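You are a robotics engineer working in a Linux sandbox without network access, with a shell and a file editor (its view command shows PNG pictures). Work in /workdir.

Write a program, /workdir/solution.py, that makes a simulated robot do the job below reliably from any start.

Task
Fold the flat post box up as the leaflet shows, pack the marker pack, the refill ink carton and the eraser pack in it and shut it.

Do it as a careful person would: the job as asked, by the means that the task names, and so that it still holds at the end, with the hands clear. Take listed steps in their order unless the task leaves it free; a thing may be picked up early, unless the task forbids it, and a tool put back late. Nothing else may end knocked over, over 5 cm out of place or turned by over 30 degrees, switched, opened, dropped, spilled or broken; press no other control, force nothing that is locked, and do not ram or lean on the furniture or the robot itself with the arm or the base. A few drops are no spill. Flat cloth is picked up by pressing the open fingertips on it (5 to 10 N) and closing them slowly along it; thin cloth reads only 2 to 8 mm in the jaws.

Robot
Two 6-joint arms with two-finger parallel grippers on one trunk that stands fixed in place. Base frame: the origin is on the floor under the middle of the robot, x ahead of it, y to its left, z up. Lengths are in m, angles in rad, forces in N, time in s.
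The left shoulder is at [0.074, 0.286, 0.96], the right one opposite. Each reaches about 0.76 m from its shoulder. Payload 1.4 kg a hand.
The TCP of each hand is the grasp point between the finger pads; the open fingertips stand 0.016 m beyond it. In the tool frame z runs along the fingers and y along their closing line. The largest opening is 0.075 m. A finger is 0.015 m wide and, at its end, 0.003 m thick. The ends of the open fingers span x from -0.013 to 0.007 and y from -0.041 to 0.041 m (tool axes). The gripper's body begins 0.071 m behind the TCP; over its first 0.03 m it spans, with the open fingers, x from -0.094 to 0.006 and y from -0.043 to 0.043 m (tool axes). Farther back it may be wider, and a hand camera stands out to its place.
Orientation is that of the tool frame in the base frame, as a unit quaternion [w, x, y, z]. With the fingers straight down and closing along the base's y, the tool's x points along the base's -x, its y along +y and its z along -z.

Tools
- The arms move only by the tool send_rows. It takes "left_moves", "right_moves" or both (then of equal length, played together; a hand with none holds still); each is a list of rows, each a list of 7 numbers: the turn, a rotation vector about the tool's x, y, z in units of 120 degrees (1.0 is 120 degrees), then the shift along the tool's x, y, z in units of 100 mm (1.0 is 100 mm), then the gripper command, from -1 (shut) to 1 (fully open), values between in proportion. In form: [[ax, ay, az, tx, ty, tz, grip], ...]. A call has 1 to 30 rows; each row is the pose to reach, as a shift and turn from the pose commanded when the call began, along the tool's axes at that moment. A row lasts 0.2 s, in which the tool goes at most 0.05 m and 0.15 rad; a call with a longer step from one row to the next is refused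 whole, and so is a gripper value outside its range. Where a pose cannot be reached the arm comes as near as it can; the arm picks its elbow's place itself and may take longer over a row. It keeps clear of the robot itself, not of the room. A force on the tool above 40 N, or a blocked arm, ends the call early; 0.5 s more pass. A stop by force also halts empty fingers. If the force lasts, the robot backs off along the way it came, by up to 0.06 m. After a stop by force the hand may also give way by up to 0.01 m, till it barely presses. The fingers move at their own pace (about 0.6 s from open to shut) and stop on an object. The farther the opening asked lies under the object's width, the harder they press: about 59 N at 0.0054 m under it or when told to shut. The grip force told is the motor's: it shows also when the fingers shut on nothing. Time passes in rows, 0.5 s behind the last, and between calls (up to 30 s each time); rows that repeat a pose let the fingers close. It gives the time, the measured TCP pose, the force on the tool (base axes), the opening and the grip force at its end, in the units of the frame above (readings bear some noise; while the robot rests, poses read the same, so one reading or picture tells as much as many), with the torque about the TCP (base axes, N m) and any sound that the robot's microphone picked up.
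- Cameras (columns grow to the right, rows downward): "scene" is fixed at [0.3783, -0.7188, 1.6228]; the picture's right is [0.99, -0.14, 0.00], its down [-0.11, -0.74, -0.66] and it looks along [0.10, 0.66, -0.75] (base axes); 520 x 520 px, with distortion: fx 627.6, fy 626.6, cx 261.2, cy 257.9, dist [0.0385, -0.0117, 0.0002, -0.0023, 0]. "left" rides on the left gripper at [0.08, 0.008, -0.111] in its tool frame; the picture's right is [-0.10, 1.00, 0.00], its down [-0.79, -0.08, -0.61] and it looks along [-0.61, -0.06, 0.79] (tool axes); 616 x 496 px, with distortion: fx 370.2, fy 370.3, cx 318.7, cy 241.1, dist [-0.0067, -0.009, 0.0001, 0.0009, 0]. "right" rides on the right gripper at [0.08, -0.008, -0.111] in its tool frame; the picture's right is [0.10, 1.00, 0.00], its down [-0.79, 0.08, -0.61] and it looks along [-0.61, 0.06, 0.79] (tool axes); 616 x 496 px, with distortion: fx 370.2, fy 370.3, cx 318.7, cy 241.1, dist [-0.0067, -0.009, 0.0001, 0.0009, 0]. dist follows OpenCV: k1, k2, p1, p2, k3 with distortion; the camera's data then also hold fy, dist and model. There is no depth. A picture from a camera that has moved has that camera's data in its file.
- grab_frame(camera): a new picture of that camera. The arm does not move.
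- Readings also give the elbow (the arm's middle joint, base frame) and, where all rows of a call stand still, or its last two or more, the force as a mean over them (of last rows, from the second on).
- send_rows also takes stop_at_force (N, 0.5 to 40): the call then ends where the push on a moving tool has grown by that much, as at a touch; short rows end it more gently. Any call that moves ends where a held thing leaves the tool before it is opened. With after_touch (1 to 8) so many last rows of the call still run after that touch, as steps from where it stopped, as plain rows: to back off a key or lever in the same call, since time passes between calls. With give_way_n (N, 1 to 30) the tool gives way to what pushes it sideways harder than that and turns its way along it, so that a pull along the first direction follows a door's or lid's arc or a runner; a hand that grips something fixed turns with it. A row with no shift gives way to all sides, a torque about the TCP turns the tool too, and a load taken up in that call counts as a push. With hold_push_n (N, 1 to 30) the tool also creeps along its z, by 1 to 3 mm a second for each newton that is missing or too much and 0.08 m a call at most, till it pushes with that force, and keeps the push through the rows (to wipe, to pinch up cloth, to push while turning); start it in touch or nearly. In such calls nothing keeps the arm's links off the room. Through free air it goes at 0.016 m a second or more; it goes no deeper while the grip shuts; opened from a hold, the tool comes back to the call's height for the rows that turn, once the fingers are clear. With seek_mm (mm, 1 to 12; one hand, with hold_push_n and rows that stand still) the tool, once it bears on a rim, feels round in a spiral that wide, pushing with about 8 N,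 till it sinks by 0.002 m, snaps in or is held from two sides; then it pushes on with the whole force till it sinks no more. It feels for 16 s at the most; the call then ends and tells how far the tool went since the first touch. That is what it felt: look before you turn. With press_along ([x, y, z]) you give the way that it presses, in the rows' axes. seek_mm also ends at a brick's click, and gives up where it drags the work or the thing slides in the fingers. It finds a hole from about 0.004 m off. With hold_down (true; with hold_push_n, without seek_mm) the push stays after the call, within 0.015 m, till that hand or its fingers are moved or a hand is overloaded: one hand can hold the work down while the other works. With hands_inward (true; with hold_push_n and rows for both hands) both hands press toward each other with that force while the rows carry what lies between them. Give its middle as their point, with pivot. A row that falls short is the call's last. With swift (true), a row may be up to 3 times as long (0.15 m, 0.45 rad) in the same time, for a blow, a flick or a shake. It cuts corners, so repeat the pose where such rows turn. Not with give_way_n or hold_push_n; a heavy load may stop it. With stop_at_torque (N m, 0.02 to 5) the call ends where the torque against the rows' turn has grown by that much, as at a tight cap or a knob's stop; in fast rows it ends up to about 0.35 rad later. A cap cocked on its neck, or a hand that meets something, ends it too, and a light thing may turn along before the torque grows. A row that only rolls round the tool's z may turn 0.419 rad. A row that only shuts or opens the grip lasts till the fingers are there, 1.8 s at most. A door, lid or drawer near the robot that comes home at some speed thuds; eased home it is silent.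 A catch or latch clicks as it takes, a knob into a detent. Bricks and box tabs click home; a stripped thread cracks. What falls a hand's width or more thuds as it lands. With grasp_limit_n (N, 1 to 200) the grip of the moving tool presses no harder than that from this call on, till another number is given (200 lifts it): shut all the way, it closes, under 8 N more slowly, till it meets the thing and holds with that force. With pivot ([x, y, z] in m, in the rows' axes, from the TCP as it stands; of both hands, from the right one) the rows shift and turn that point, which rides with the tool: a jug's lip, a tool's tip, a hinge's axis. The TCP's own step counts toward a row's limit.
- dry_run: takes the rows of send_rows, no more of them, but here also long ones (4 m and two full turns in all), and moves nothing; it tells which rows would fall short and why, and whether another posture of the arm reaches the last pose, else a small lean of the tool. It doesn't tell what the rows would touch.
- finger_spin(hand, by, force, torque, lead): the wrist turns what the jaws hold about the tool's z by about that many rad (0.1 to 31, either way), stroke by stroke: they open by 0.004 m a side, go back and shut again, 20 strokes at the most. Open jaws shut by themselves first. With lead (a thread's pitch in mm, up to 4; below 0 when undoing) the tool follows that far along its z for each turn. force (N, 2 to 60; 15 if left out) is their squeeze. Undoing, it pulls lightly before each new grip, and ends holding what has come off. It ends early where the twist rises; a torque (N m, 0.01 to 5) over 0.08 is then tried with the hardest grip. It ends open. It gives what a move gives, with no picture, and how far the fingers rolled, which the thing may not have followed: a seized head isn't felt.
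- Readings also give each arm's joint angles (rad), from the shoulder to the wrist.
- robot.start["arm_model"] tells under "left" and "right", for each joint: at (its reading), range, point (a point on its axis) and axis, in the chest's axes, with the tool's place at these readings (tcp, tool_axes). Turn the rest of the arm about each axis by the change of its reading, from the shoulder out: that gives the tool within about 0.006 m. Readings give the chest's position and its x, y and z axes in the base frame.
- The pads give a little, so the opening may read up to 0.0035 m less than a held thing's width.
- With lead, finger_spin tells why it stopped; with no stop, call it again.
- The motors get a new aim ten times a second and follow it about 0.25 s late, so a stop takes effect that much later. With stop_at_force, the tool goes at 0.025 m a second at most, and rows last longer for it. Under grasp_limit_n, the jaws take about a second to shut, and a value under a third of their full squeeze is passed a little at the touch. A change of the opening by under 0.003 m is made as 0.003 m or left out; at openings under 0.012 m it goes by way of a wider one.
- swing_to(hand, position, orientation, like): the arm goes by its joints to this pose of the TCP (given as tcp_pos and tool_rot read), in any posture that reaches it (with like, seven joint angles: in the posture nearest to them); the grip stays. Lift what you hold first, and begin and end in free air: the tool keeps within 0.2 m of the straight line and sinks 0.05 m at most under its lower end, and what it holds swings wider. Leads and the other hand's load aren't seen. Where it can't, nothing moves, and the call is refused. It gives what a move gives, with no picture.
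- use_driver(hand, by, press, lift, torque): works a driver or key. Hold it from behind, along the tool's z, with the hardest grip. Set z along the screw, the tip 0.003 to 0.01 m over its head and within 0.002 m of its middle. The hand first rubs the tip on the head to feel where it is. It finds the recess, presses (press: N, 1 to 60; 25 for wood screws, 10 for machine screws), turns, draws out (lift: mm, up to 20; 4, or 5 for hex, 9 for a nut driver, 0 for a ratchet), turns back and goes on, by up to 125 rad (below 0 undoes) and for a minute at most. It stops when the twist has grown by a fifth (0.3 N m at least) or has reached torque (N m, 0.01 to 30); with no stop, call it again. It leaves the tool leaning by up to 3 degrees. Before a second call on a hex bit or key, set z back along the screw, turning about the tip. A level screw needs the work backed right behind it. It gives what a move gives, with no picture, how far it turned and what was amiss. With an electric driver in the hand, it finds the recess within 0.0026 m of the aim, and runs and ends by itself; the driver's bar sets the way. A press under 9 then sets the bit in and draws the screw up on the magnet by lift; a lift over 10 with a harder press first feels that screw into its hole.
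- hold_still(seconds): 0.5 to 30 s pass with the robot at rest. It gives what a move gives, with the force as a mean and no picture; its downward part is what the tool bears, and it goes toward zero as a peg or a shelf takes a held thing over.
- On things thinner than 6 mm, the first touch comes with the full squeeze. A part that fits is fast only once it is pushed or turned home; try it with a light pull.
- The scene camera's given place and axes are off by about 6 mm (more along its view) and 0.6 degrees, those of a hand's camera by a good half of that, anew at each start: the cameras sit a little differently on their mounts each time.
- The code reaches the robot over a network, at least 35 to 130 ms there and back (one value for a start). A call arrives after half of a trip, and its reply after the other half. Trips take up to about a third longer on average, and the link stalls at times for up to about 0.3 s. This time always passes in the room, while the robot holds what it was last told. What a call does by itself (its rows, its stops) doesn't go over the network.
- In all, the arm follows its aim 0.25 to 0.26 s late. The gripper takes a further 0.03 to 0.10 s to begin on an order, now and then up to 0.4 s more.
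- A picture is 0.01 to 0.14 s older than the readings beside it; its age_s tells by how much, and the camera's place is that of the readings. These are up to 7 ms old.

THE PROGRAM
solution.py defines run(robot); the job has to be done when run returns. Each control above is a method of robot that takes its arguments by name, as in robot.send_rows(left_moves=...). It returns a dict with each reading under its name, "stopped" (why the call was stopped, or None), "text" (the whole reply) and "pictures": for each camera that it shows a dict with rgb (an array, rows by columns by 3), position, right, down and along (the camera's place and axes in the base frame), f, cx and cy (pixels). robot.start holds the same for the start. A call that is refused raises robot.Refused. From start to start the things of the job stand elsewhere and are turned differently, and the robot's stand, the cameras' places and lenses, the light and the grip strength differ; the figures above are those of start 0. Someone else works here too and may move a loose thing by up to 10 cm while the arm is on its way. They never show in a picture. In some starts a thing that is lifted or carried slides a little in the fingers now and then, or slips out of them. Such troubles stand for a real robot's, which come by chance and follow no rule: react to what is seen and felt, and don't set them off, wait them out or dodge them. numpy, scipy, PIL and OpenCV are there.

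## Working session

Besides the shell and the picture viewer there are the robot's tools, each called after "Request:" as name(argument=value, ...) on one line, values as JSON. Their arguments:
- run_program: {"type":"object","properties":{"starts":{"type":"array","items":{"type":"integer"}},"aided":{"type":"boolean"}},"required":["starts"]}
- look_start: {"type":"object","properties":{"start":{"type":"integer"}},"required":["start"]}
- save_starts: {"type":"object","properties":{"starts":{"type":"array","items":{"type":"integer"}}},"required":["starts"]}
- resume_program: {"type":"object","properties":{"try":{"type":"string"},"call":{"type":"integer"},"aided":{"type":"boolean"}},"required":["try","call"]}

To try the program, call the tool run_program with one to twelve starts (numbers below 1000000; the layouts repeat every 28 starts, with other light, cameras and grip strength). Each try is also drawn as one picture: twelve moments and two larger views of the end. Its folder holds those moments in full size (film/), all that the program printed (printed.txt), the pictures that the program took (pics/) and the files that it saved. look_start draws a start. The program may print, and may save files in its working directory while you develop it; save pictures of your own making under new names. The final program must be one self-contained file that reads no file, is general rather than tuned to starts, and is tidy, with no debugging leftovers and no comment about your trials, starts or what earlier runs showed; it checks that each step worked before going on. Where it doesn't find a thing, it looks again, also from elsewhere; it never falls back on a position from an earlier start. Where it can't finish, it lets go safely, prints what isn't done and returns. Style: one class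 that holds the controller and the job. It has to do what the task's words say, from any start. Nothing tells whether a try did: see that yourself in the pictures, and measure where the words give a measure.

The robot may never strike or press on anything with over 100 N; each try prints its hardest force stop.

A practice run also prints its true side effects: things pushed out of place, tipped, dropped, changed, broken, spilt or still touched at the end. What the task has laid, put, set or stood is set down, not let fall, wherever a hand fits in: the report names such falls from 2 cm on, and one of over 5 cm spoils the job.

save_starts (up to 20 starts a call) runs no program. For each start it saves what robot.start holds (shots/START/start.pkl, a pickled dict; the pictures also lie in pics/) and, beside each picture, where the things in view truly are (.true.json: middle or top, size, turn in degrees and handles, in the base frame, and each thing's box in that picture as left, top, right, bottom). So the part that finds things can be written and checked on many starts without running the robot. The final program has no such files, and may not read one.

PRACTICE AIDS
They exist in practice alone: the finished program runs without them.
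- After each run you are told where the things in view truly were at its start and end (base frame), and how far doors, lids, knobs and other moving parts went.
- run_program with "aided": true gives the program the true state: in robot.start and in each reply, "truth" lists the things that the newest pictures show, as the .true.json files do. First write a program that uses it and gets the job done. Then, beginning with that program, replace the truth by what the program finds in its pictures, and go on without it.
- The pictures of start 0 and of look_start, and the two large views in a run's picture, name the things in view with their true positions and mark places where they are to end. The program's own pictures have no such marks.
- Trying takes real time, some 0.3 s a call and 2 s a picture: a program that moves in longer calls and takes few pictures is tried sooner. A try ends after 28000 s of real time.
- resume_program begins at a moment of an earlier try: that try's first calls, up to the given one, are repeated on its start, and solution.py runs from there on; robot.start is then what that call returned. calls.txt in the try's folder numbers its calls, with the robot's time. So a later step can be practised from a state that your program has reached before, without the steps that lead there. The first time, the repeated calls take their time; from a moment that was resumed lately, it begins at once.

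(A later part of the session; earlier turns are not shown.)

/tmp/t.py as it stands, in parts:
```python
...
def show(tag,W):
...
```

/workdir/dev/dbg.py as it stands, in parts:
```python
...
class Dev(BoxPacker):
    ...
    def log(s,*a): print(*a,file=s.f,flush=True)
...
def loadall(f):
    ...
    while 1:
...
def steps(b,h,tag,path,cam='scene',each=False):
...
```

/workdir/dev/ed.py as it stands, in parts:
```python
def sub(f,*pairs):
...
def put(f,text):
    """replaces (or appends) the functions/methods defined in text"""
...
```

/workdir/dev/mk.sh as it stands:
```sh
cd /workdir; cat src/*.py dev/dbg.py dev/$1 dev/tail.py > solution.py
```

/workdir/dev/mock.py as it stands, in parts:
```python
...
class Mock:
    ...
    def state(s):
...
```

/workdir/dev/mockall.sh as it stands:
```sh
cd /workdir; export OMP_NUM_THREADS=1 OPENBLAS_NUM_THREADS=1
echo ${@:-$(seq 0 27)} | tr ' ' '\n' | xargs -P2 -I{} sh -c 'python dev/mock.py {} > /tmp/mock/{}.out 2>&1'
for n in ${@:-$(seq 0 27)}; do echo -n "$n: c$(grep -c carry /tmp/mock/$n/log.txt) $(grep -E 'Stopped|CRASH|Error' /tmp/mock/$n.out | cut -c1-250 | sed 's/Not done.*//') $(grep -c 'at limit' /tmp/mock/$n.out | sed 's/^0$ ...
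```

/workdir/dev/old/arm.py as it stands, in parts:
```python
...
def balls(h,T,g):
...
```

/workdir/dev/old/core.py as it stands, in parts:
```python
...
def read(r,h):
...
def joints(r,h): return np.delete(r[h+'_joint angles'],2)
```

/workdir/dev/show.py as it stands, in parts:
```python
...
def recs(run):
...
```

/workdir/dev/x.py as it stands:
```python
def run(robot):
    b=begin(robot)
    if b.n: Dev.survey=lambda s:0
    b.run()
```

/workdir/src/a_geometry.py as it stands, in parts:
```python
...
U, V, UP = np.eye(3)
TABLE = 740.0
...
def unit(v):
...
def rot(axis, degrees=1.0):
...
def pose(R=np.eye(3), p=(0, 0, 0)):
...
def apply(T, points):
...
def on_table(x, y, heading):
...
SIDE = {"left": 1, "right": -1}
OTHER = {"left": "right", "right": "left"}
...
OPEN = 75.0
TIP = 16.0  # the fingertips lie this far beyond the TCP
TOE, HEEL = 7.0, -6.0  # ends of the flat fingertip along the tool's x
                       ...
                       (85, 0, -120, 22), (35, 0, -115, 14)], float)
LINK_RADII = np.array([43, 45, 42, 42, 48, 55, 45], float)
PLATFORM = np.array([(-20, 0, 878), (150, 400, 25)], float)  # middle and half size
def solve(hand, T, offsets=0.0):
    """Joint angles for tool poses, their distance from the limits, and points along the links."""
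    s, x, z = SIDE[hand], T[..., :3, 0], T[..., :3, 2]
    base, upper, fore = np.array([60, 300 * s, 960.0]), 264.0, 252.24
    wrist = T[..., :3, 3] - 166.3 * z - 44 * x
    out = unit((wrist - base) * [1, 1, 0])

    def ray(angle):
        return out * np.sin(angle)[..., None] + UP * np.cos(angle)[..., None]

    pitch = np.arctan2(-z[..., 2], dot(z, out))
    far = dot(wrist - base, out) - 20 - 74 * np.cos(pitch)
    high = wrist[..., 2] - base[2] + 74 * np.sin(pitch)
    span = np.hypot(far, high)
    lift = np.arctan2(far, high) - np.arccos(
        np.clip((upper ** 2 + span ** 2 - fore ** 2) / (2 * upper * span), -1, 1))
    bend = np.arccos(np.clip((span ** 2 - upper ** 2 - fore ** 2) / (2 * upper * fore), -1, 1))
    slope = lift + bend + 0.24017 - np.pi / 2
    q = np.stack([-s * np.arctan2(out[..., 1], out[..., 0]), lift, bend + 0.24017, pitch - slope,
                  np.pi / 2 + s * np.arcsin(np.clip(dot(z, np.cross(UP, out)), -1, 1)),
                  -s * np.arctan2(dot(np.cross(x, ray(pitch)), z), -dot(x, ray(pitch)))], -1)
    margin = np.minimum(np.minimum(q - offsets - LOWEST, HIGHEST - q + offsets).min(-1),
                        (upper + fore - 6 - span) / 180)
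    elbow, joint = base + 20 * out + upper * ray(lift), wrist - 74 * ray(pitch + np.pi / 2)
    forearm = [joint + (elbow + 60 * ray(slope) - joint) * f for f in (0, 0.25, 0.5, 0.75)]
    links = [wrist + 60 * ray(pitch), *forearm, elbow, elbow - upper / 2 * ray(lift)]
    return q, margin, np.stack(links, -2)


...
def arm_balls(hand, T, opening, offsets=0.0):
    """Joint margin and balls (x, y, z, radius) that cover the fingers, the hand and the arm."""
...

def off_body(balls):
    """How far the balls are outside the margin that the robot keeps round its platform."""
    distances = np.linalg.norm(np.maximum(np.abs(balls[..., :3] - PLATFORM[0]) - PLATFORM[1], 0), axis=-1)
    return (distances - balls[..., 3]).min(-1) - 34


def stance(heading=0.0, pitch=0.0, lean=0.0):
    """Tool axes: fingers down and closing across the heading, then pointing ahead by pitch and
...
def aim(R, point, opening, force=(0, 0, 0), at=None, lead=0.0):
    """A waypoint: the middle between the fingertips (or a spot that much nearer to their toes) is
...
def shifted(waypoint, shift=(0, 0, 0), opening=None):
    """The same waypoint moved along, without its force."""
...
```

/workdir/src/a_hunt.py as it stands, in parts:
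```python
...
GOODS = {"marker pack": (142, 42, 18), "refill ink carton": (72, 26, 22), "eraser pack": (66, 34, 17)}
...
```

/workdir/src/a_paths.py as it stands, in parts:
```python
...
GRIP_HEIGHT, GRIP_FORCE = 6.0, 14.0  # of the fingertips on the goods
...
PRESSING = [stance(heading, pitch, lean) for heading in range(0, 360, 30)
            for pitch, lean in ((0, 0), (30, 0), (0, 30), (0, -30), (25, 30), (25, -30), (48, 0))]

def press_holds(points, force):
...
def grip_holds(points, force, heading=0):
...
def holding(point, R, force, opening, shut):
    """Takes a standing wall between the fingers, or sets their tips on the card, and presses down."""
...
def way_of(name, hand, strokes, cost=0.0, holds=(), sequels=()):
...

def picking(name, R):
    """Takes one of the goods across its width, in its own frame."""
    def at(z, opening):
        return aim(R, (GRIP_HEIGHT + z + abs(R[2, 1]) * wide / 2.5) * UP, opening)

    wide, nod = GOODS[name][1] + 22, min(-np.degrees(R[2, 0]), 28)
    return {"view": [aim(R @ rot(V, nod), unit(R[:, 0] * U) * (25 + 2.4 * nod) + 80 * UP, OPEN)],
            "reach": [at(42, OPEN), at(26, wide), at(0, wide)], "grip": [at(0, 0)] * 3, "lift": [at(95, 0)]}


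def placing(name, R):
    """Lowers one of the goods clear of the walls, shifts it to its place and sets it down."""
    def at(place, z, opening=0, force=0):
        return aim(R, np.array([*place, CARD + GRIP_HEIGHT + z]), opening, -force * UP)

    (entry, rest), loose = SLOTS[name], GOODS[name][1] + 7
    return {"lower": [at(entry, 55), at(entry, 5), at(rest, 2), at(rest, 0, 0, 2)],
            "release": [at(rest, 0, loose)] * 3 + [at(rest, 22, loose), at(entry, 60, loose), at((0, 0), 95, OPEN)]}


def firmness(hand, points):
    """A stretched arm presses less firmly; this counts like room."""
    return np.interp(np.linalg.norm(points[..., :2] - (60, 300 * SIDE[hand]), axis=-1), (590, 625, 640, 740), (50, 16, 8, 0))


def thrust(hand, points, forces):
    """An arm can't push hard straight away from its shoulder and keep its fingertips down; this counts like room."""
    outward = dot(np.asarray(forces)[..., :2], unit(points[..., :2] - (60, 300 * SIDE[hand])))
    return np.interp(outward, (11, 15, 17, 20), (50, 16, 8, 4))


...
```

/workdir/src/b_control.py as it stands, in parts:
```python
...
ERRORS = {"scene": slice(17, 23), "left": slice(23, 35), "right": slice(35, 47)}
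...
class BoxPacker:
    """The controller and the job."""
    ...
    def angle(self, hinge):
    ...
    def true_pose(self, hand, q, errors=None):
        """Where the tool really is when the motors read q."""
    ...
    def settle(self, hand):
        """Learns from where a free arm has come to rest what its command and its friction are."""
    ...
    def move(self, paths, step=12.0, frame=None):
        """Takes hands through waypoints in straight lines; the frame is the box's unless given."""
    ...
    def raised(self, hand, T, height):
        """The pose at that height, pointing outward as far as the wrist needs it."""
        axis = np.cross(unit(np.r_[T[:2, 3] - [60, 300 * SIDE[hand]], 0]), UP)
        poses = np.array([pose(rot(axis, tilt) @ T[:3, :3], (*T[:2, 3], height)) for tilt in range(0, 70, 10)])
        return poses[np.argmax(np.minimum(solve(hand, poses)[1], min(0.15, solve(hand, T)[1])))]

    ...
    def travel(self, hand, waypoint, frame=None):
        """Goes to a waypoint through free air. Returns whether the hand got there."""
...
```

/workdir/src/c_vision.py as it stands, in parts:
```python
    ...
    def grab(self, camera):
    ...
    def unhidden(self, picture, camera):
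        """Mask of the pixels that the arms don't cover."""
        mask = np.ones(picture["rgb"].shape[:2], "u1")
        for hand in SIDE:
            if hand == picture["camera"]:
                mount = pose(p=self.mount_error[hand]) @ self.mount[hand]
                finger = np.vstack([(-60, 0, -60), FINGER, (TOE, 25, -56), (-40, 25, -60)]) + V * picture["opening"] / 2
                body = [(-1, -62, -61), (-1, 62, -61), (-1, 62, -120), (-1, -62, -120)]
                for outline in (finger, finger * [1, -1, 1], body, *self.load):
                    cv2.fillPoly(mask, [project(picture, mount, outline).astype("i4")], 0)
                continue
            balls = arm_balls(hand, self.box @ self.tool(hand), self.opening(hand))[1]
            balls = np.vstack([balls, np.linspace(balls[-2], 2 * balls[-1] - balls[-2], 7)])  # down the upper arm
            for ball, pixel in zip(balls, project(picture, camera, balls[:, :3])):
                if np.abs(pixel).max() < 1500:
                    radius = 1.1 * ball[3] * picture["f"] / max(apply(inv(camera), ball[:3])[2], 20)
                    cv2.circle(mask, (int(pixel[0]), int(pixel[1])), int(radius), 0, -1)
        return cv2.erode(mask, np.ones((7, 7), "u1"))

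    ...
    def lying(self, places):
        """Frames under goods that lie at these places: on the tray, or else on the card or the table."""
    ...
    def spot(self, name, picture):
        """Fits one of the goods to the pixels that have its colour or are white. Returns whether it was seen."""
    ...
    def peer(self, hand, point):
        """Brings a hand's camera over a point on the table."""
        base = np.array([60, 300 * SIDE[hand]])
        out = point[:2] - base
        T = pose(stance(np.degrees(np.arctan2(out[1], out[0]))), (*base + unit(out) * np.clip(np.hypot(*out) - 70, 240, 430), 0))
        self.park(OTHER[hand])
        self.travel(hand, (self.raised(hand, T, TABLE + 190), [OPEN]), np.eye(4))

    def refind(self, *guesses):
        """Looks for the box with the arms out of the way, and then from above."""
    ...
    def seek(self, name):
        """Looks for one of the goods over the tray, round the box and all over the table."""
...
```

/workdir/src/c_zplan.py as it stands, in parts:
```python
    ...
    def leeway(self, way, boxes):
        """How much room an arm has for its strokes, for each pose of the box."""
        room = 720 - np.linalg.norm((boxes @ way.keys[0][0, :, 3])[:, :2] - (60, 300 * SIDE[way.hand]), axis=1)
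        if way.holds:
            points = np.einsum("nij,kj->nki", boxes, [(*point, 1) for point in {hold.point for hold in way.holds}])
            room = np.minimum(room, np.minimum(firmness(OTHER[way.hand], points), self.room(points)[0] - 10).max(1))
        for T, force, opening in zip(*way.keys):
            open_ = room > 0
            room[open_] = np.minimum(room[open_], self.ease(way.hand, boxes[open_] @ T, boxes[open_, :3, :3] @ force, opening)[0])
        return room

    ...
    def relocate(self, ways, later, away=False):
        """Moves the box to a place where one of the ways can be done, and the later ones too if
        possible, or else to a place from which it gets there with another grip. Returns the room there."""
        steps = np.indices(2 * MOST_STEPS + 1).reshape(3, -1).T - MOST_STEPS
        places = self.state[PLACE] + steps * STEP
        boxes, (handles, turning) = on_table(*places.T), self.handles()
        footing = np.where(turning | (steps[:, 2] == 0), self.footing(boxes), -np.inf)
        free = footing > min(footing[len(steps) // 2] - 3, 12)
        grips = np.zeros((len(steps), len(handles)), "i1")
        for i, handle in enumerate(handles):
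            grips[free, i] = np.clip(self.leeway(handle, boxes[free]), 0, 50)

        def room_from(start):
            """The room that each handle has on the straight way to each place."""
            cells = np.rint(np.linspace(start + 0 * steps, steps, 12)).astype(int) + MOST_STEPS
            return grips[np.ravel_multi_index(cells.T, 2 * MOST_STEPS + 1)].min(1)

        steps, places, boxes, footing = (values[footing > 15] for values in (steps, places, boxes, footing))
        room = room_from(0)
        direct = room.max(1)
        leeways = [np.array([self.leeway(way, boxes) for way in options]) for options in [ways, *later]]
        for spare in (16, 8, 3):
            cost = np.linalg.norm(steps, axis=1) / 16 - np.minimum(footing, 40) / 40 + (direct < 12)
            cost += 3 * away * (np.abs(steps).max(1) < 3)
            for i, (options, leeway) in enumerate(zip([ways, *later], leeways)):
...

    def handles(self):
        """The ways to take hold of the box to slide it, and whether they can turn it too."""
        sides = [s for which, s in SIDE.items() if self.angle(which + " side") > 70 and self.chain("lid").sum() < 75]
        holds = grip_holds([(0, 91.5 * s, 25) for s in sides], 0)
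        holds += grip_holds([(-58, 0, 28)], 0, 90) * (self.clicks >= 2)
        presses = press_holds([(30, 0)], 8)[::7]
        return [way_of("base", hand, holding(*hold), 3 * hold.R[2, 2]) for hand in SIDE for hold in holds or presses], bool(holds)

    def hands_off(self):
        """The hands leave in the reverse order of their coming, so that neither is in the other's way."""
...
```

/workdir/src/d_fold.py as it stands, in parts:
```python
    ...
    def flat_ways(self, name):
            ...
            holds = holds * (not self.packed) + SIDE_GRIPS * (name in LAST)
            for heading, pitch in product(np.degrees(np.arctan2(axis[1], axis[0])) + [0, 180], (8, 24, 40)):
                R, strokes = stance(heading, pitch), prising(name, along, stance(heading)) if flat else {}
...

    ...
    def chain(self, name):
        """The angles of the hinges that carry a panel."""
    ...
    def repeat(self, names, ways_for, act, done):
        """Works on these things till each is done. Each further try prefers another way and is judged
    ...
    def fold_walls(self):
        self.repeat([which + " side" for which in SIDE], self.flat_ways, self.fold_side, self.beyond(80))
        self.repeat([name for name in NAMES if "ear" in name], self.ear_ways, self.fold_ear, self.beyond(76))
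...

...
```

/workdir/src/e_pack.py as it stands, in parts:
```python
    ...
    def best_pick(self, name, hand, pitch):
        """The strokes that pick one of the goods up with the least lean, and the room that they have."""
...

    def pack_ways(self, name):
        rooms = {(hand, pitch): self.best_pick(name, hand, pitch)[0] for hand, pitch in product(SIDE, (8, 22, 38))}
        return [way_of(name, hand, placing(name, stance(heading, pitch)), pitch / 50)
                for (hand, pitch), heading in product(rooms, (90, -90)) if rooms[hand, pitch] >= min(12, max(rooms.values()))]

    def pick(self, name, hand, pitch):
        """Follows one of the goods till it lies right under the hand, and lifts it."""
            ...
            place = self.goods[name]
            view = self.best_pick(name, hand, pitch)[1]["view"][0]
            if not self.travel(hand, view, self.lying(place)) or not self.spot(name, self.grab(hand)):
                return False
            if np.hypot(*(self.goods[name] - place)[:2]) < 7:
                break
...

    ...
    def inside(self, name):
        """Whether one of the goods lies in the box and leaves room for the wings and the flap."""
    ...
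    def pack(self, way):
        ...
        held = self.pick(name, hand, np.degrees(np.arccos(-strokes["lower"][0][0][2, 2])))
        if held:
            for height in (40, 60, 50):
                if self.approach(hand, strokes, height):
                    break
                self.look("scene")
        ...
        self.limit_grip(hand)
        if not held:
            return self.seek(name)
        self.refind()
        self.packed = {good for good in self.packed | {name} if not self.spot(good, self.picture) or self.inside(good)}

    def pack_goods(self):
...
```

View /workdir/v/a.png

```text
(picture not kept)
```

```bash
cd /workdir && cat > /tmp/t1.py <<'EOF'
import sys; sys.argv=['x']
exec(open('/workdir/dev/show.py').read())
N=['f%d'%(i%5) for i in range(10)]+['b%d'%i for i in range(6)]+['l%d'%i for i in range(9)]
def more(A): return np.vstack([A,np.r_[(A[-1,:3]+A[-2,:3])/2,45]])
for run in sorted(glob.glob('/workdir/runs/09[56]*')):
  for x in loadall(run+'/state.pkl'):
    b=BoxPacker.__new__(BoxPacker); b.__dict__.update(x['vars']); n=b.n
    A,B=[more(arm_balls(h,b.true_pose(h,x['q'][h]),b.effort[h][0])[1]) for h in SIDE]
    D=np.linalg.norm(A[:,None,:3]-B[:,:3],axis=-1)-A[:,None,3]-B[:,3]
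    if D[16:,16:].min()<14: print(run[-11:],n,[(N[i//24],N[i%24],round(D.flat[i])) for i in np.argsort(D,None)[:3]])
EOF
python /tmp/t1.py | uniq | head -40; python dev/track.py 096:10 r 58 70 | cut -c1-200; python dev/track.py 096:10 l 64 70 | cut -c1-200; grep -h "leant" runs/0[89]*/log.txt | cut -c1-100 | sort | uniq | head
```

```text
095_start21 403 [('l7', 'l1', 2), ('l5', 'l2', 8), ('l7', 'l2', 11)]
/095_start3 102 [('l0', 'l1', 13), ('l0', 'b3', 33), ('f4', 'b4', 36)]
/095_start3 103 [('l0', 'l1', 12), ('l0', 'b3', 28), ('f4', 'b4', 32)]
/095_start3 104 [('l0', 'l1', 10), ('l0', 'b3', 27), ('f4', 'b4', 31)]
096_start24 96 [('l0', 'l0', 13), ('b3', 'l0', 18), ('f3', 'b1', 24)]
096_start24 97 [('l0', 'l0', 11), ('b3', 'l0', 17), ('f3', 'b1', 23)]
096_start24 98 [('l0', 'l0', 9), ('b3', 'l0', 15), ('f3', 'b1', 22)]
096_start24 99 [('l0', 'l0', 9), ('b3', 'l0', 14), ('b4', 'b1', 21)]
/096_start6 359 [('l7', 'l0', -3), ('l5', 'l1', 9), ('l5', 'l0', 15)]
/096_start6 375 [('l7', 'l0', -4), ('l5', 'l0', 13), ('l5', 'l1', 14)]
/096_start9 81 [('l0', 'l0', 12), ('b1', 'b4', 19), ('b1', 'b5', 33)]
/096_start9 82 [('l0', 'l0', 11), ('b1', 'b4', 17), ('b1', 'b5', 31)]
/096_start9 83 [('l0', 'l0', 11), ('b1', 'b4', 17), ('b1', 'b5', 30)]
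/096_start9 84 [('l0', 'l0', 11), ('b1', 'b4', 16), ('b1', 'b5', 30)]
/096_start9 85 [('l0', 'l0', 11), ('b1', 'b4', 15), ('b1', 'b5', 29)]
## 096:10 r 58
58(-16,74>-15,76 x0,0) 59(-7,2>-15,8 x0,0) 61(-7,2>-15,8 x0,0) 62(-8,2>-16,8 x0,0) 63(-8,2>-16,8 x0,0) 64(-8,2>-16,8 x0,0) 65(-14,4>-16,8 x0,0) 67(-16,4>-16,8 x0,0) 69(-14,4>-16,8 x0,0) [322. 152.  88
## 096:10 l 64
64(12,21>12,19 x0,0) 65(8,9>12,8 x0,0) 67(-3,15>11,11 x0,0) 69(-3,45>5,37 x0,0) [322. 152.  88.]
  ## 359 ['the left forearm leant on something, up to 6 N']
  ## 360 ['the left forearm leant on something, up to 9 N']
  ## 375 ['the left upper arm leant on something, up to 25 N', 'stopped in row 4 (right hand): the f
  ## 579 ['the left upper arm leant on something, up to 7 N']
  ## 580 ['the left upper arm leant on something, up to 9 N']
```

```bash
cd /workdir && cat > /tmp/t1.py <<'EOF'
import sys,re; sys.argv=['x']
exec(open('/workdir/dev/show.py').read())
for run in sorted(glob.glob('/workdir/runs/09[56]*')):
  S={x['vars']['n']:x for x in loadall(run+'/state.pkl')}
  L=open(run+'/log.txt').read().split('\n')
  for i,l in enumerate(L):
    m=re.match(r'(\d+) push',l)
    if not m: continue
    n=int(m[1]); pl=lambda l:np.array(re.findall(r'\[([^\]]*)\]',l)[-1].split(),float)
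    e=[k for k in L[i+1:i+5] if re.match(r'\d+ (rock|prise)',k)]
    if not e: continue
    n2=int(e[-1].split()[0]); o=[]
    for k in (n-2,n2-1):
        x=S[max(j for j in S if j<=k)]; b=BoxPacker.__new__(BoxPacker); b.__dict__.update(x['vars']); h=b.helper
        T=b.true_pose(h,x['q'][h]); o.append(apply(T,TIP*UP))
    base=np.array([60,300*SIDE[h]]); out=unit(o[0][:2]-base); d=pl(e[-1])-pl(l); push=S[max(j for j in S if j<n)]['vars']['effort'][OTHER[h]][1:3]
    print(run[-7:],n,h[0],'r%.0f'%np.hypot(*o[0][:2]-base),'pitch%.0f lean%.0f'%(-np.degrees(np.arcsin(b.hold.R[2,0])),np.degrees(np.arcsin(b.hold.R[2,1]))),'zout %.1f'%(T[:2,2]@out),'F',b.hold.force,'tipz %.0f camz %.0f'%(o[0][2]-TABLE,apply(T,(85,0,-120))[2]-TABLE),'pushrad %.1f'%(unit(push)@out),'slid',d,'helper',(o[1]-o[0]).round())
EOF
python /tmp/t1.py
```

```text
_start0 22 r r465 pitch0 lean30 zout 0.2 F 22 tipz 1 camz 119 pushrad -0.5 slid [-1.  0.  0.] helper [0. 1. 1.]
_start0 66 l r380 pitch21 lean30 zout 0.6 F 22 tipz -1 camz 75 pushrad -0.4 slid [0. 0. 0.] helper [ 1. -2.  2.]
_start0 182 l r419 pitch21 lean-30 zout 0.4 F 22 tipz 5 camz 78 pushrad -0.5 slid [ 0. -1. -1.] helper [-0. -0. -0.]
_start0 289 r r493 pitch30 lean0 zout 0.3 F 22 tipz 2 camz 76 pushrad -0.8 slid [0. 0. 0.] helper [0. 1. 1.]
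start21 22 r r617 pitch0 lean30 zout 0.5 F 22 tipz -10 camz 112 pushrad -0.7 slid [ 4. -1. -2.] helper [3. 6. 5.]
start21 71 r r600 pitch0 lean30 zout 0.5 F 22 tipz -8 camz 115 pushrad -0.6 slid [1. 1. 0.] helper [4. 2. 3.]
start21 177 r r562 pitch40 lean0 zout 0.5 F 18 tipz 30 camz 78 pushrad -0.8 slid [-2. -2.  2.] helper [ 1. -0.  1.]
start21 335 r r547 pitch40 lean0 zout 0.4 F 18 tipz 26 camz 75 pushrad -0.7 slid [ 3. -3. -2.] helper [0. 3. 1.]
_start3 22 l r329 pitch0 lean-30 zout 0.3 F 22 tipz 2 camz 121 pushrad -0.9 slid [0. 0. 0.] helper [ 0. -0.  1.]
_start3 68 r r533 pitch48 lean0 zout 0.7 F 22 tipz -0 camz 16 pushrad 0.5 slid [10. -2. -3.] helper [-14.  25.  12.]
_start3 86 r r530 pitch21 lean30 zout 0.5 F 22 tipz 1 camz 72 pushrad 0.4 slid [ 1.  1. -1.] helper [-2.  2. -1.]
_start3 230 l r319 pitch40 lean0 zout 0.6 F 18 tipz 26 camz 76 pushrad -0.9 slid [-1.  1.  1.] helper [-0. -1.  1.]
_start3 587 r r387 pitch20 lean0 zout 0.2 F 18 tipz 27 camz 127 pushrad -0.5 slid [ 1. -1. -1.] helper [-0.  3.  1.]
_start5 22 r r515 pitch0 lean30 zout 0.5 F 22 tipz -7 camz 114 pushrad -0.9 slid [1. 0. 0.] helper [1. 2. 3.]
_start5 60 l r379 pitch48 lean0 zout 0.8 F 22 tipz 4 camz 23 pushrad 0.0 slid [10. 32. -3.] helper [ -9. -24.   1.]
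_start5 78 l r358 pitch48 lean0 zout 0.6 F 22 tipz 4 camz 19 pushrad 0.2 slid [ 9. 24. -3.] helper [-18. -27.   1.]
_start5 102 l r331 pitch0 lean-30 zout -0.0 F 22 tipz 2 camz 122 pushrad -0.5 slid [-12.   8.  -7.] helper [-8.  3.  0.]
_start5 133 r r558 pitch0 lean30 zout 0.5 F 22 tipz -7 camz 117 pushrad -0.6 slid [1. 1. 0.] helper [4. 1. 4.]
_start5 232 r r594 pitch40 lean0 zout 0.7 F 18 tipz 26 camz 74 pushrad -1.0 slid [ 0. -1.  0.] helper [ 2. -0.  0.]
_start5 377 r r500 pitch20 lean0 zout 0.3 F 18 tipz 25 camz 125 pushrad -1.0 slid [-1. -1. -1.] helper [-3. -0.  0.]
start10 22 r r455 pitch0 lean30 zout 0.4 F 22 tipz -0 camz 119 pushrad -0.9 slid [0. 0. 0.] helper [-0.  1.  0.]
start10 66 r r494 pitch48 lean0 zout 0.8 F 22 tipz 2 camz 20 pushrad -0.4 slid [-43.   1.   1.] helper [31. -8.  2.]
start24 30 r r555 pitch0 lean30 zout 0.5 F 22 tipz -12 camz 110 pushrad -1.0 slid [0. 0. 0.] helper [4. 2. 3.]
start24 78 r r609 pitch0 lean-30 zout 0.5 F 22 tipz -14 camz 108 pushrad -0.2 slid [0. 0. 0.] helper [-1.  6.  4.]
start24 187 r r602 pitch40 lean0 zout 0.6 F 18 tipz 32 camz 72 pushrad -1.0 slid [ 0. -3. -2.] helper [-4. -1. -7.]
start24 297 r r514 pitch20 lean0 zout 0.2 F 18 tipz 24 camz 124 pushrad -0.7 slid [ 0. -5. -2.] helper [-2.  1.  1.]
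_start6 22 l r351 pitch0 lean-30 zout 0.5 F 22 tipz -2 camz 115 pushrad -1.0 slid [ 0. -1.  0.] helper [ 1. -2.  1.]
_start6 67 l r370 pitch0 lean30 zout 0.5 F 22 tipz -5 camz 116 pushrad -0.6 slid [1. 0. 0.] helper [ 1. -3.  3.]
_start6 186 r r453 pitch40 lean0 zout 0.6 F 18 tipz 28 camz 74 pushrad -0.9 slid [ 0. -1.  0.] helper [1. 0. 0.]
_start6 303 l r464 pitch0 lean0 zout -0.0 F 18 tipz 27 camz 161 pushrad -0.3 slid [-1.  3. -2.] helper [-2. -1. -1.]
_start9 22 r r506 pitch0 lean30 zout 0.5 F 22 tipz -3 camz 116 pushrad -0.9 slid [0. 0. 0.] helper [-0.  1.  0.]
_start9 62 l r392 pitch0 lean30 zout 0.5 F 22 tipz -3 camz 115 pushrad -0.1 slid [0. 0. 0.] helper [ 1. -2.  2.]
_start9 191 l r296 pitch40 lean0 zout 0.6 F 18 tipz 26 camz 74 pushrad -0.9 slid [-2.  1.  2.] helper [-1. -1.  0.]
_start9 293 r r506 pitch20 lean0 zout 0.2 F 18 tipz 26 camz 126 pushrad -0.6 slid [ 1. -4. -2.] helper [-1.  1.  0.]
```

```bash
cd /workdir && cat > /tmp/e2.py <<'EOF'
import sys; sys.path.insert(0,'dev')
from ed import *
sub('src/a_geometry.py',
'LINK_RADII = np.array([43, 45, 42, 42, 48, 55, 45], float)','LINK_RADII = np.array([43, 45, 42, 42, 48, 55, 50, 45], float)',
'*forearm, elbow, elbow - upper / 2 * ray(lift)]','*forearm, *(elbow - share * upper * ray(lift) for share in (0, 0.25, 0.5))]',
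'''def off_body(balls):''','''def outward(hand, points):
    """The level way from an arm's base to points."""
    return points[..., :2] - (60, 300 * SIDE[hand])


def bearing(way):
    return np.degrees(np.arctan2(way[1], way[0]))


def off_body(balls):''')
sub('src/a_geometry.py','def outward(hand, points):','def from_base(hand, points):')
sub('src/a_paths.py','(25, -30), (48, 0))]','(25, -30), (40, 0))]',
'np.linalg.norm(points[..., :2] - (60, 300 * SIDE[hand]), axis=-1)','np.linalg.norm(from_base(hand, points), axis=-1)',
'unit(points[..., :2] - (60, 300 * SIDE[hand]))','unit(from_base(hand, points))',
'''def placing(name, R):''','''def drawing(name, distance):
    """Draws one of the goods nearer with the fingertips on its top; the frame's x points away from the arm."""
    def at(x, z, force=0):
        return aim(R, np.array([x, 0, GOODS[name][2] + z]), 8, -force * (UP + 0.4 * U), lead=TOE)

    R = stance(0, np.interp(distance, (640, 700), (40, 53)))
    return [at(-8, 45), at(-8, 0), at(-8, 0, 8), at(-65, 0, 8), at(-65, 0), at(-65, 60)]


def placing(name, R):''')
sub('src/b_control.py','unit(np.r_[T[:2, 3] - [60, 300 * SIDE[hand]], 0])','unit(np.r_[from_base(hand, T[:, 3]), 0])')
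sub('src/c_vision.py','np.linspace(balls[-2], 2 * balls[-1] - balls[-2], 7)','np.linspace(balls[-3], 2 * balls[-1] - balls[-3], 7)',
'''        base = np.array([60, 300 * SIDE[hand]])
        out = point[:2] - base
        T = pose(stance(np.degrees(np.arctan2(out[1], out[0]))), (*base + unit(out) * np.clip(np.hypot(*out) - 70, 240, 430), 0))
''','''        out = from_base(hand, point)
        T = pose(stance(bearing(out)), (*point[:2] - out + unit(out) * np.clip(np.hypot(*out) - 70, 240, 430), 0))
''')
sub('src/c_zplan.py','np.linalg.norm((boxes @ way.keys[0][0, :, 3])[:, :2] - (60, 300 * SIDE[way.hand]), axis=1)','np.linalg.norm(from_base(way.hand, boxes @ way.keys[0][0, :, 3]), axis=1)',
'''        boxes, (handles, turning) = on_table(*places.T), self.handles()
        footing = np.where(turning | (steps[:, 2] == 0), self.footing(boxes), -np.inf)
        free = footing > min(footing[len(steps) // 2] - 3, 12)
        grips = np.zeros((len(steps), len(handles)), "i1")
        for i, handle in enumerate(handles):
''','''        boxes, handles = on_table(*places.T), self.handles()
        footing, grips = self.footing(boxes), np.zeros((len(steps), len(handles)), "i1")
        for i, handle in enumerate(handles):
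            free = (footing > min(footing[len(steps) // 2] - 3, 12)) & ((handle.name == "wall") | (steps[:, 2] == 0))
''',
'''        steps, places, boxes, footing = (values[footing > 15] for values in (steps, places, boxes, footing))''',
'''        steps, places, boxes, footing = [values[(footing > 15) & grips.any(1)] for values in (steps, places, boxes, footing)]''')
put('src/c_zplan.py','''
    def handles(self):
        """The ways to take hold of the box to slide it; only a grip on a wall can turn it too."""
        sides = [s for which, s in SIDE.items() if self.angle(which + " side") > 70 and self.chain("lid").sum() < 75]
        grips = grip_holds([(0, 91.5 * s, 25) for s in sides], 0) + grip_holds([(-58, 0, 28)], 0, 90) * (self.clicks >= 2)
        holds = {"wall": grips, "base": press_holds([(30, 0)], 8)[::7] * (len(sides) < 2 and self.clicks < 2)}
        return [way_of(name, hand, holding(*hold), 3 * hold.R[2, 2] + 2 * (name == "base"))
                for hand, name in product(SIDE, holds) for hold in holds[name]]
''')
sub('src/d_fold.py','np.degrees(np.arctan2(axis[1], axis[0])) + [0, 180]','bearing(axis) + [0, 180]')
put('src/e_pack.py','''
    def pack_ways(self, name):
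        rooms = self.fetch(name)
        return [way_of(name, hand, placing(name, stance(heading, pitch)), pitch / 50)
                for (hand, pitch), heading in product(rooms, (90, -90)) if rooms[hand, pitch] >= min(12, max(rooms.values()))]
''')
sub('src/e_pack.py','''    def pack_ways(self, name):''','''    def fetch(self, name):
        """Finds one of the goods and gets it within reach. Returns the room to pick it up, by hand and pitch."""
        for _ in range(4):
            self.seek(name)
            rooms = {(hand, pitch): self.best_pick(name, hand, pitch)[0] for hand, pitch in product(SIDE, (8, 22, 38))}
            point = self.lying(self.goods[name])[:3, 3]
            hand = "left" if point[1] > 0 else "right"
            out = from_base(hand, point)
            if max(rooms.values()) > 0:
                return rooms
            path, frame = drawing(name, np.hypot(*out)), pose(rot(UP, bearing(out)), point)
            self.log(self.n, "DRAW", hand, np.hypot(*out), max(rooms.values()))
            if 500 < np.hypot(*out) < 715 and self.travel(hand, path[0], frame):
                self.move({hand: path[1:]}, 8, frame)
                self.settle(hand)
        raise RuntimeError(f"the {name} lies out of reach")

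    def pack_ways(self, name):''',
'''            view = self.best_pick(name, hand, pitch)[1]["view"][0]
            if not self.travel(hand, view, self.lying(place)) or not self.spot(name, self.grab(hand)):
                return False
''','''            room, strokes = self.best_pick(name, hand, pitch)
            if not (room > -4 and self.travel(hand, strokes["view"][0], self.lying(place)) and self.spot(name, self.grab(hand))):
                return False
''',
'''        if not held:
            return self.seek(name)
        self.refind()
        self.packed = {good for good in self.packed | {name} if not self.spot(good, self.picture) or self.inside(good)}
''','''        if held:
            self.refind()
            self.packed = {good for good in self.packed | {name} if not self.spot(good, self.picture) or self.inside(good)}
''','''                self.seek(name)
                self.repeat(''','''                self.repeat(''')
EOF
python /tmp/e2.py; grep -n "300 \*" src/*.py; cat > /tmp/t1.py <<'EOF'
exec(open('/workdir/dev/lib.py').read())
b=state('096_start24',452); b.reading={h+'_joint angles':np.insert(b.joints[h],2,0) for h in SIDE}
for h in SIDE: b.state[ERRORS[h]][:8]=0
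for n in range(28):
    T={t['name']:t for c in ERRORS for t in json.load(open(f'/workdir/shots/{n}/pics/000_{c}.true.json'))['things']}; o=[]
    for k in GOODS:
        if k not in T: continue
        b.goods[k]=np.r_[np.array(T[k]['centre'][:2])*1000,T[k]['yaw']]; b.tray=b.goods[k]
        R={(h,p):b.best_pick(k,h,p) for h,p in product(SIDE,(8,22,38))}; h,p=max(R,key=lambda k:R[k][0]); room,st=R[h,p]
        if room<30: o.append((k[0],h[0],p,round(np.hypot(*from_base(h,b.goods[k]))),(300*solve(h,b.lying(b.goods[k])@[st[x][0][0] for x in('grip','lift','view')])[1]-10).round().tolist()))
    if o: print(n,o)
EOF
python /tmp/t1.py
```

```text
src/a_geometry.py:103:    base, upper, fore = np.array([60, 300 * s, 960.0]), 264.0, 252.24
src/a_geometry.py:135:        T = T @ about((x, 300 * s, z), axis, angle)
src/a_geometry.py:136:        lines.append([T @ (x, 300 * s, z, 1), T @ (*axis, 0)])
src/a_geometry.py:138:    T = T @ pose(rot(V, 90), (565.3, 300 * s, 1240))
src/a_geometry.py:169:    return points[..., :2] - (60, 300 * SIDE[hand])
src/c_zplan.py:10:        room = np.minimum(300 * np.minimum(margin, led_margin) - 10, np.minimum(off_body(balls), off_body(led_balls)))
src/c_zplan.py:235:        out = unit((T[:3, 3] - apply(inv(self.box), (60, 300 * SIDE[hand], 0)))[:2])
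src/e_pack.py:10:            room = 300 * solve(hand, poses, np.radians(self.state[ERRORS[hand]][:6]))[1].min() - 10
0 [('e', 'r', 38, 589, [21.0, -6.0, 3.0])]
8 [('e', 'r', 38, 598, [41.0, 15.0, 12.0])]
17 [('m', 'r', 22, 544, [66.0, 33.0, 24.0])]
22 [('m', 'r', 38, 584, [23.0, -4.0, 7.0])]
24 [('e', 'r', 38, 628, [52.0, 29.0, -1.0])]
```

```bash
cd /workdir && cat > /tmp/e3.py <<'EOF'
import sys; sys.path.insert(0,'dev')
from ed import *
put('src/a_paths.py','''
def picking(name, R):
    """Takes one of the goods across its width, in its own frame."""
    def at(z, opening):
        return aim(R, (GRIP_HEIGHT + z + abs(R[2, 1]) * wide / 2.5) * UP, opening)

    wide, pitch, back = GOODS[name][1] + 22, -np.degrees(R[2, 0]), unit(R[:, 0] * U)
    return {"view": [aim(R @ rot(V, min(pitch, 28)), back * (25 + 2.4 * pitch) + 80 * UP, OPEN)],
            "reach": [at(42, OPEN), at(26, wide), at(0, wide)], "grip": [at(0, 0)] * 3 + [at(25, 0)],
            "lift": [shifted(at(95, 0), back * pitch)]}
''')
EOF
python /tmp/e3.py; python /tmp/t1.py; python dev/lg.py 096:6 432 460 | cut -c1-900;  python dev/lg.py 096:6 505 560 | cut -c1-1500; python dev/lg.py 096:9 | cut -c1-500; python dev/lg.py 096:9 470 560 | cut -c1-1500;  python dev/lg.py 096:24 0 450| cut -c1-500; sh dev/mk.sh x.py; sh dev/mockall.sh 7 10 24 0
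```

```text
0 [('e', 'r', 22, 589, [19.0, -9.0, -5.0])]
8 [('e', 'r', 38, 598, [41.0, 21.0, 17.0])]
22 [('m', 'r', 22, 584, [25.0, -5.0, 2.0])]
24 [('r', 'r', 38, 597, [62.0, 70.0, 21.0]), ('e', 'r', 38, 628, [52.0, 69.0, 17.0])]

### 096_start6 <432 l 0.50 [10 -4 1] top=85(77) inner=96(102) lid=10(-1)> 432 spot marker l [12 -4 2] in [23 1 12] 1 0 435 spot refill r [9 -4 2]
refill ink carton r[0 .4 -.9] @438 440 spot refill r [8 -6 0] 443 reach [-0.9 -1.4 6.4] [279 92 2] 448 spot refill r [10 -4 1]
refill ink carton r[0 .1 -1] @451 453 spot refill r [8 -10 1] 456 reach [-0.7 -0.6 6] [279 92 2]

### 096_start6 <507 l 0.56 [6 3 0] lid=6(-1)> @508 |half l [38 -4 75] w0/42N r [-52 -51 52] w7/0N top=85 inner=94 back=90 lbe=90 rbe=90 lid=45 |slid l [32 -4 83] w0/42N r [-52 -52 53] w7/0N lid=43 <522 r 0.57 [2 3 0] back=84(90) lid=52(41) flap=50?(56) rw=98(92)> |touch r [-8 -15 131] w55/0N lid=45 flap=75 |catch r [-22 -16 107] w55/0N lid=56 flap=77 |fence l w74/0N r [-22 -16 107] w55/0N |tuck r [-19 -13 54] w55/1N back=87 lid=85 flap=97 rw=91 |hop r [-60 -16 73] w65/0N back=89 lid=91 flap=89 |home r [-68 -15 45] w65/0N lid=94 flap=86 550 REFIND <556 l 0.71 [6 -1 -0] lw=85(92)> 556 spot marker l FAILED 556 spot refill l FAILED 556 spot eraser l FAILED
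The box is folded, packed and shut.

### 096_start9
left side l @19 |push 7N |rock 4N ls=6 |prise l [2 76 51] w44/2N ls=82 |bend 2N lfe=-69 ls=159 lbe=-69 <48 l 0.78 [4 -2 -0] lfe=-15?(-34) lbe=-15?(-34)>
right side r @59 |push 4N lfe=-34 ls=86 lbe=-34 |rock 4N rs=6 |prise r [20 -93 51] w44/1N rs=70 |bend 4N rfe=-31 rs=148 rbe=-31
right front ear r <98 r 0.72 [0 1 0] rfe=1(-12)> @99 # 104 right arm would meet the other arm; s # 105 right arm would meet the other arm c
left front ear l @123
right back ear r @139 c
left back ear l @163 c
front r @188 |push 6N rfe=84 rs=85 lfe=84 ls=90 rbe=85 lbe=85 |rock 4N front=2 |prise r [-97 -9 87] w44/1N front=35 top=33 inner=11 lfe=86 <197 r 0.75 [2 -4 -1] inner=6?(0)>
front r @206 |bend 50N front=90 top=9 inner=-6 rfe=90 lfe=90 ls=85 c
inner l @240 |over l [-62 -15 69] w66/0N front=92 top=54 inner=11 rfe=107 lfe=107 ls=83 |roll l [-49 -21 36] w32/1N top=99 inner=29 rfe=91 rs=90 lfe=91 ls=90 |squeeze l [-54 -18 19] w17/36N top=79 inner=87 rs=89 |squeeze l [-59 -20 10] w8/42N top=71 inner=109 # 269 heard: click, click |seat r [-53 60 52] w6/0N l [-58 -20 10] w12/0N top=82 inner=97 c
back l @290 |push l w46/6N |rock l w45/5N |prise l w45/0N back=25 lid=34 flap=4
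back l @303 c
left wing l @330 |bend l w74/1N inner=99 back=0 lid=0 lw=81 flap=56 |press l w17/2N lw=172 c c
right wing l @370 |bend l w74/0N lw=96 rw=81 |press l w20/1N rw=172
marker pack r @390 |lower r [17 5 8] w41/12N 403 REFIND 407 spot marker l [2 -4 0] in [23 -1 12] -3 0
refill ink carton r @413 |lower r [-21 42 6] w26/9N 426 REFIND 430 spot marker l [2 -4 -0] in [24 -1 12] -3 0 430 spot refill l [0 -4 3] in [-18 35 14] 0 0 c
eraser pack r @444 |lower r [-26 -34 9] w33/12N 457 REFIND 461 spot marker l [0 -4 0] in [28 0 12] 0 0 461 spot refill l [0 -4 -0] in [-18 35 14] 0 0 461 spot eraser l [2 -8 -6] in [-23 -38 11] -1 0 c
lid l @475 |half l [30 3 75] w0/36N r [-60 -37 49] w6/0N back=90 rbe=90 lbe=90 lid=53 |tuck r [-24 5 55] w55/1N back=87 lid=85 flap=94 |home r [-62 7 45] w66/0N lid=96 flap=84 514 REFIND 520 spot marker r FAILED in [30 0 12] 0 0 520 spot refill r FAILED in [-16 35 14] 0 0 520 spot eraser r FAILED in [-21 -37 11] 0 0
The box is folded, packed and shut.

### 096_start9 @475 |half l [30 3 75] w0/36N r [-60 -37 49] w6/0N back=90 rbe=90 lbe=90 lid=53 |slid l [26 4 80] w0/36N r [-60 -38 49] w6/0N |touch r [-20 4 124] w55/0N flap=59 |catch r [-30 3 104] w55/0N lid=60 flap=64 |fence l [98 4 11] w75/0N r [-31 3 103] w55/0N |tuck r [-24 5 55] w55/1N back=87 lid=85 flap=94 |hop r [-58 2 71] w66/0N lid=93 flap=87 |home r [-62 7 45] w66/0N lid=96 flap=84 514 REFIND 520 spot marker r FAILED in [30 0 12] 0 0 520 spot refill r FAILED in [-16 35 14] 0 0 520 spot eraser r FAILED in [-21 -37 11] 0 0
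The box is folded, packed and shut.

### 096_start24 c
right side l @27 |push 5N |rock 3N rs=6 |prise l [22 -72 51] w44/2N rs=82 |bend 3N rbe=-31 rs=148 rfe=-31 <55 l 0.84 [-5 -2 1] rfe=-6(-12)> c
left side l @75 |push 6N rbe=-12 rs=84 rfe=-12 |rock 4N ls=6 |prise l [19 91 50] w44/2N ls=69 |bend 3N lbe=-48 ls=153 lfe=-48 <102 l 0.70 [-2 0 0] lfe=-15?(-26) lbe=-15?(-26)>
right back ear l @112
left back ear l @121 c
right front ear l @148
left front ear l @157 c
front l # 181 (right hand): the arm was blocked @184 |push 6N lbe=85 ls=86 lfe=83 rbe=84 rs=90 rfe=85 |rock 4N front=2 |prise l [-90 -21 88] w44/0N front=48 top=11 inner=10 rfe=87 # 192 (right hand): the arm was blocked <194 l 0.81 [-4 -2 0] top=9?(0) inner=-6?(0)>
front l # 200 (right hand): the arm was blocked @203 |bend 59N ls=84 lfe=90 front=90 top=1 inner=3 rfe=90 c
inner r @237 |over r [-62 30 72] w65/0N lfe=95 top=40 inner=17 rfe=95 |roll r [-48 45 34] w33/1N ls=90 lfe=90 front=88 top=98 inner=28 rfe=90 |squeeze r [-55 38 20] w8/58N ls=89 front=90 top=70 inner=110 |seat l [-52 -54 53] w5/0N r [-54 40 18] w13/0N inner=108 # 273 heard: click, click |seat l [-51 -54 51] w5/0N r [-54 40 13] w13/0N top=86 inner=93 c
back l @294 |push l w45/7N |rock l w45/4N |prise l w44/1N back=27 lid=32 flap=4
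back l @307 c
left wing l @333 |bend l w74/0N lw=55 back=0 lid=1 flap=56 inner=95 |press l w17/1N
left wing l @350 |bend l w74/0N lw=82 |press l w18/1N lw=172 c
right wing l @381 |bend l w74/1N lw=96 lid=2 top=83 rw=84 inner=97 |press l w18/0N lid=0 rw=172 c
marker pack r @408 |lower r [27 4 11] w41/15N 421 REFIND 425 spot marker l [-2 -6 -1] in [25 -4 12] -1 0
refill ink carton r @431 |lower r [-19 43 17] w25/14N 444 REFIND 448 spot marker l [-4 -4 0] in [24 -4 12] -1 0 448 spot refill l [-4 -4 0] in [-20 31 14] -1 0
7: c12  | 10: c9  | 24: c11  | 0: c8 Stopped: the eraser pack lies out of reach.  | 
```

```bash
cd /workdir && cat > /tmp/e3.py <<'EOF'
import sys; sys.path.insert(0,'dev')
from ed import *
put('src/a_paths.py','''
def picking(name, R):
    """Takes one of the goods across its width, in its own frame."""
    def at(z, opening):
        return aim(R, (GRIP_HEIGHT + z + abs(R[2, 1]) * wide / 2.5) * UP, opening)

    wide, pitch = GOODS[name][1] + 22, -np.degrees(R[2, 0])
    lookout = np.array([np.sign(R[0, 0]) * (25 + 2.4 * pitch), -90 * R[1, 2], 80])
    return {"view": [aim(R @ rot(V, min(pitch, 28)), lookout, OPEN)],
            "reach": [at(42, OPEN), at(26, wide), at(0, wide)], "grip": [at(0, 0)] * 3 + [at(25, 0)],
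            "lift": [shifted(at(95, 0), R[:, 2] * (-100, -100, 0))]}
''')
sub('src/e_pack.py','room > -4','room > -8')
EOF
python /tmp/e3.py; python /tmp/t1.py; sed -n 440,459p runs/096_start6/calls.txt | tr '\n' ';'; cat > /tmp/t2.py <<'EOF'
import sys; sys.argv=['x']
exec(open('/workdir/dev/show.py').read())
P=recs('096_start6')
for n in (435,440,443,448,453,456): print(n,[(t['centre'],t['yaw']) for t in P[n]['truth'] if 'ink' in t['name']],P[n]['reading']['right_gripper_width'])
for x in loadall('/workdir/runs/096_start24/state.pkl'):
    if 179<=x['vars']['n']<=182: print(x['vars']['n'],x['q']['right'].round(2).tolist(),solve('right',x['vars']['sent']['right'])[0].round(2).tolist())
print(P[183]['reading']['right_force'] if 183 in P else '', P[184]['reading']['right_force'] if 184 in P else '')
EOF
python /tmp/t2.py; sh dev/mk.sh x.py; sh dev/mockall.sh 22 0
```

```text
0 [('e', 'r', 22, 589, [19.0, 33.0, 32.0])]
22 [('m', 'r', 22, 584, [25.0, 36.0, 39.0])]
440 1016.6 s grab_frame;441 1020.5 s send_rows;442 1021.3 s send_rows;443 1021.4 s grab_frame;444 1027.0 s send_rows;445 1029.4 s send_rows;446 1030.2 s send_rows;447 1035.1 s send_rows;448 1035.2 s grab_frame;449 1039.1 s send_rows;450 1039.2 s grab_frame;451 1041.6 s send_rows;452 1045.8 s send_rows;453 1045.9 s grab_frame;454 1049.4 s send_rows;455 1050.2 s send_rows;456 1050.3 s grab_frame;457 1055.0 s send_rows;458 1059.0 s send_rows;459 1059.1 s grab_frame;435 [([0.373, -0.295, 0.76], -86.0)] 0.075
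440 [([0.373, -0.295, 0.76], -86.0)] 0.075
443 [([0.423, -0.363, 0.76], -86.0)] 0.0475
448 [([0.423, -0.363, 0.76], -86.0)] 0.0745
453 [([0.423, -0.363, 0.76], -86.0)] 0.0742
456 [([0.423, -0.363, 0.76], -86.0)] 0.0475
179 [1.11, 0.86, 1.19, 0.3, 1.46, -0.04] [1.11, 0.88, 1.19, 0.29, 1.46, -0.04]
180 [1.11, 0.86, 1.19, 0.3, 1.47, -0.02] [1.12, 0.88, 1.18, 0.32, 1.48, -0.02]
181 [1.11, 0.96, 1.29, 0.1, 1.47, -0.03] [1.11, 0.96, 1.29, 0.1, 1.47, -0.03]
182 [1.12, 0.96, 1.29, 0.1, 1.48, -0.03] [1.11, 0.96, 1.29, 0.1, 1.47, -0.03]
 
22: c10  | 0: c9  | 
```

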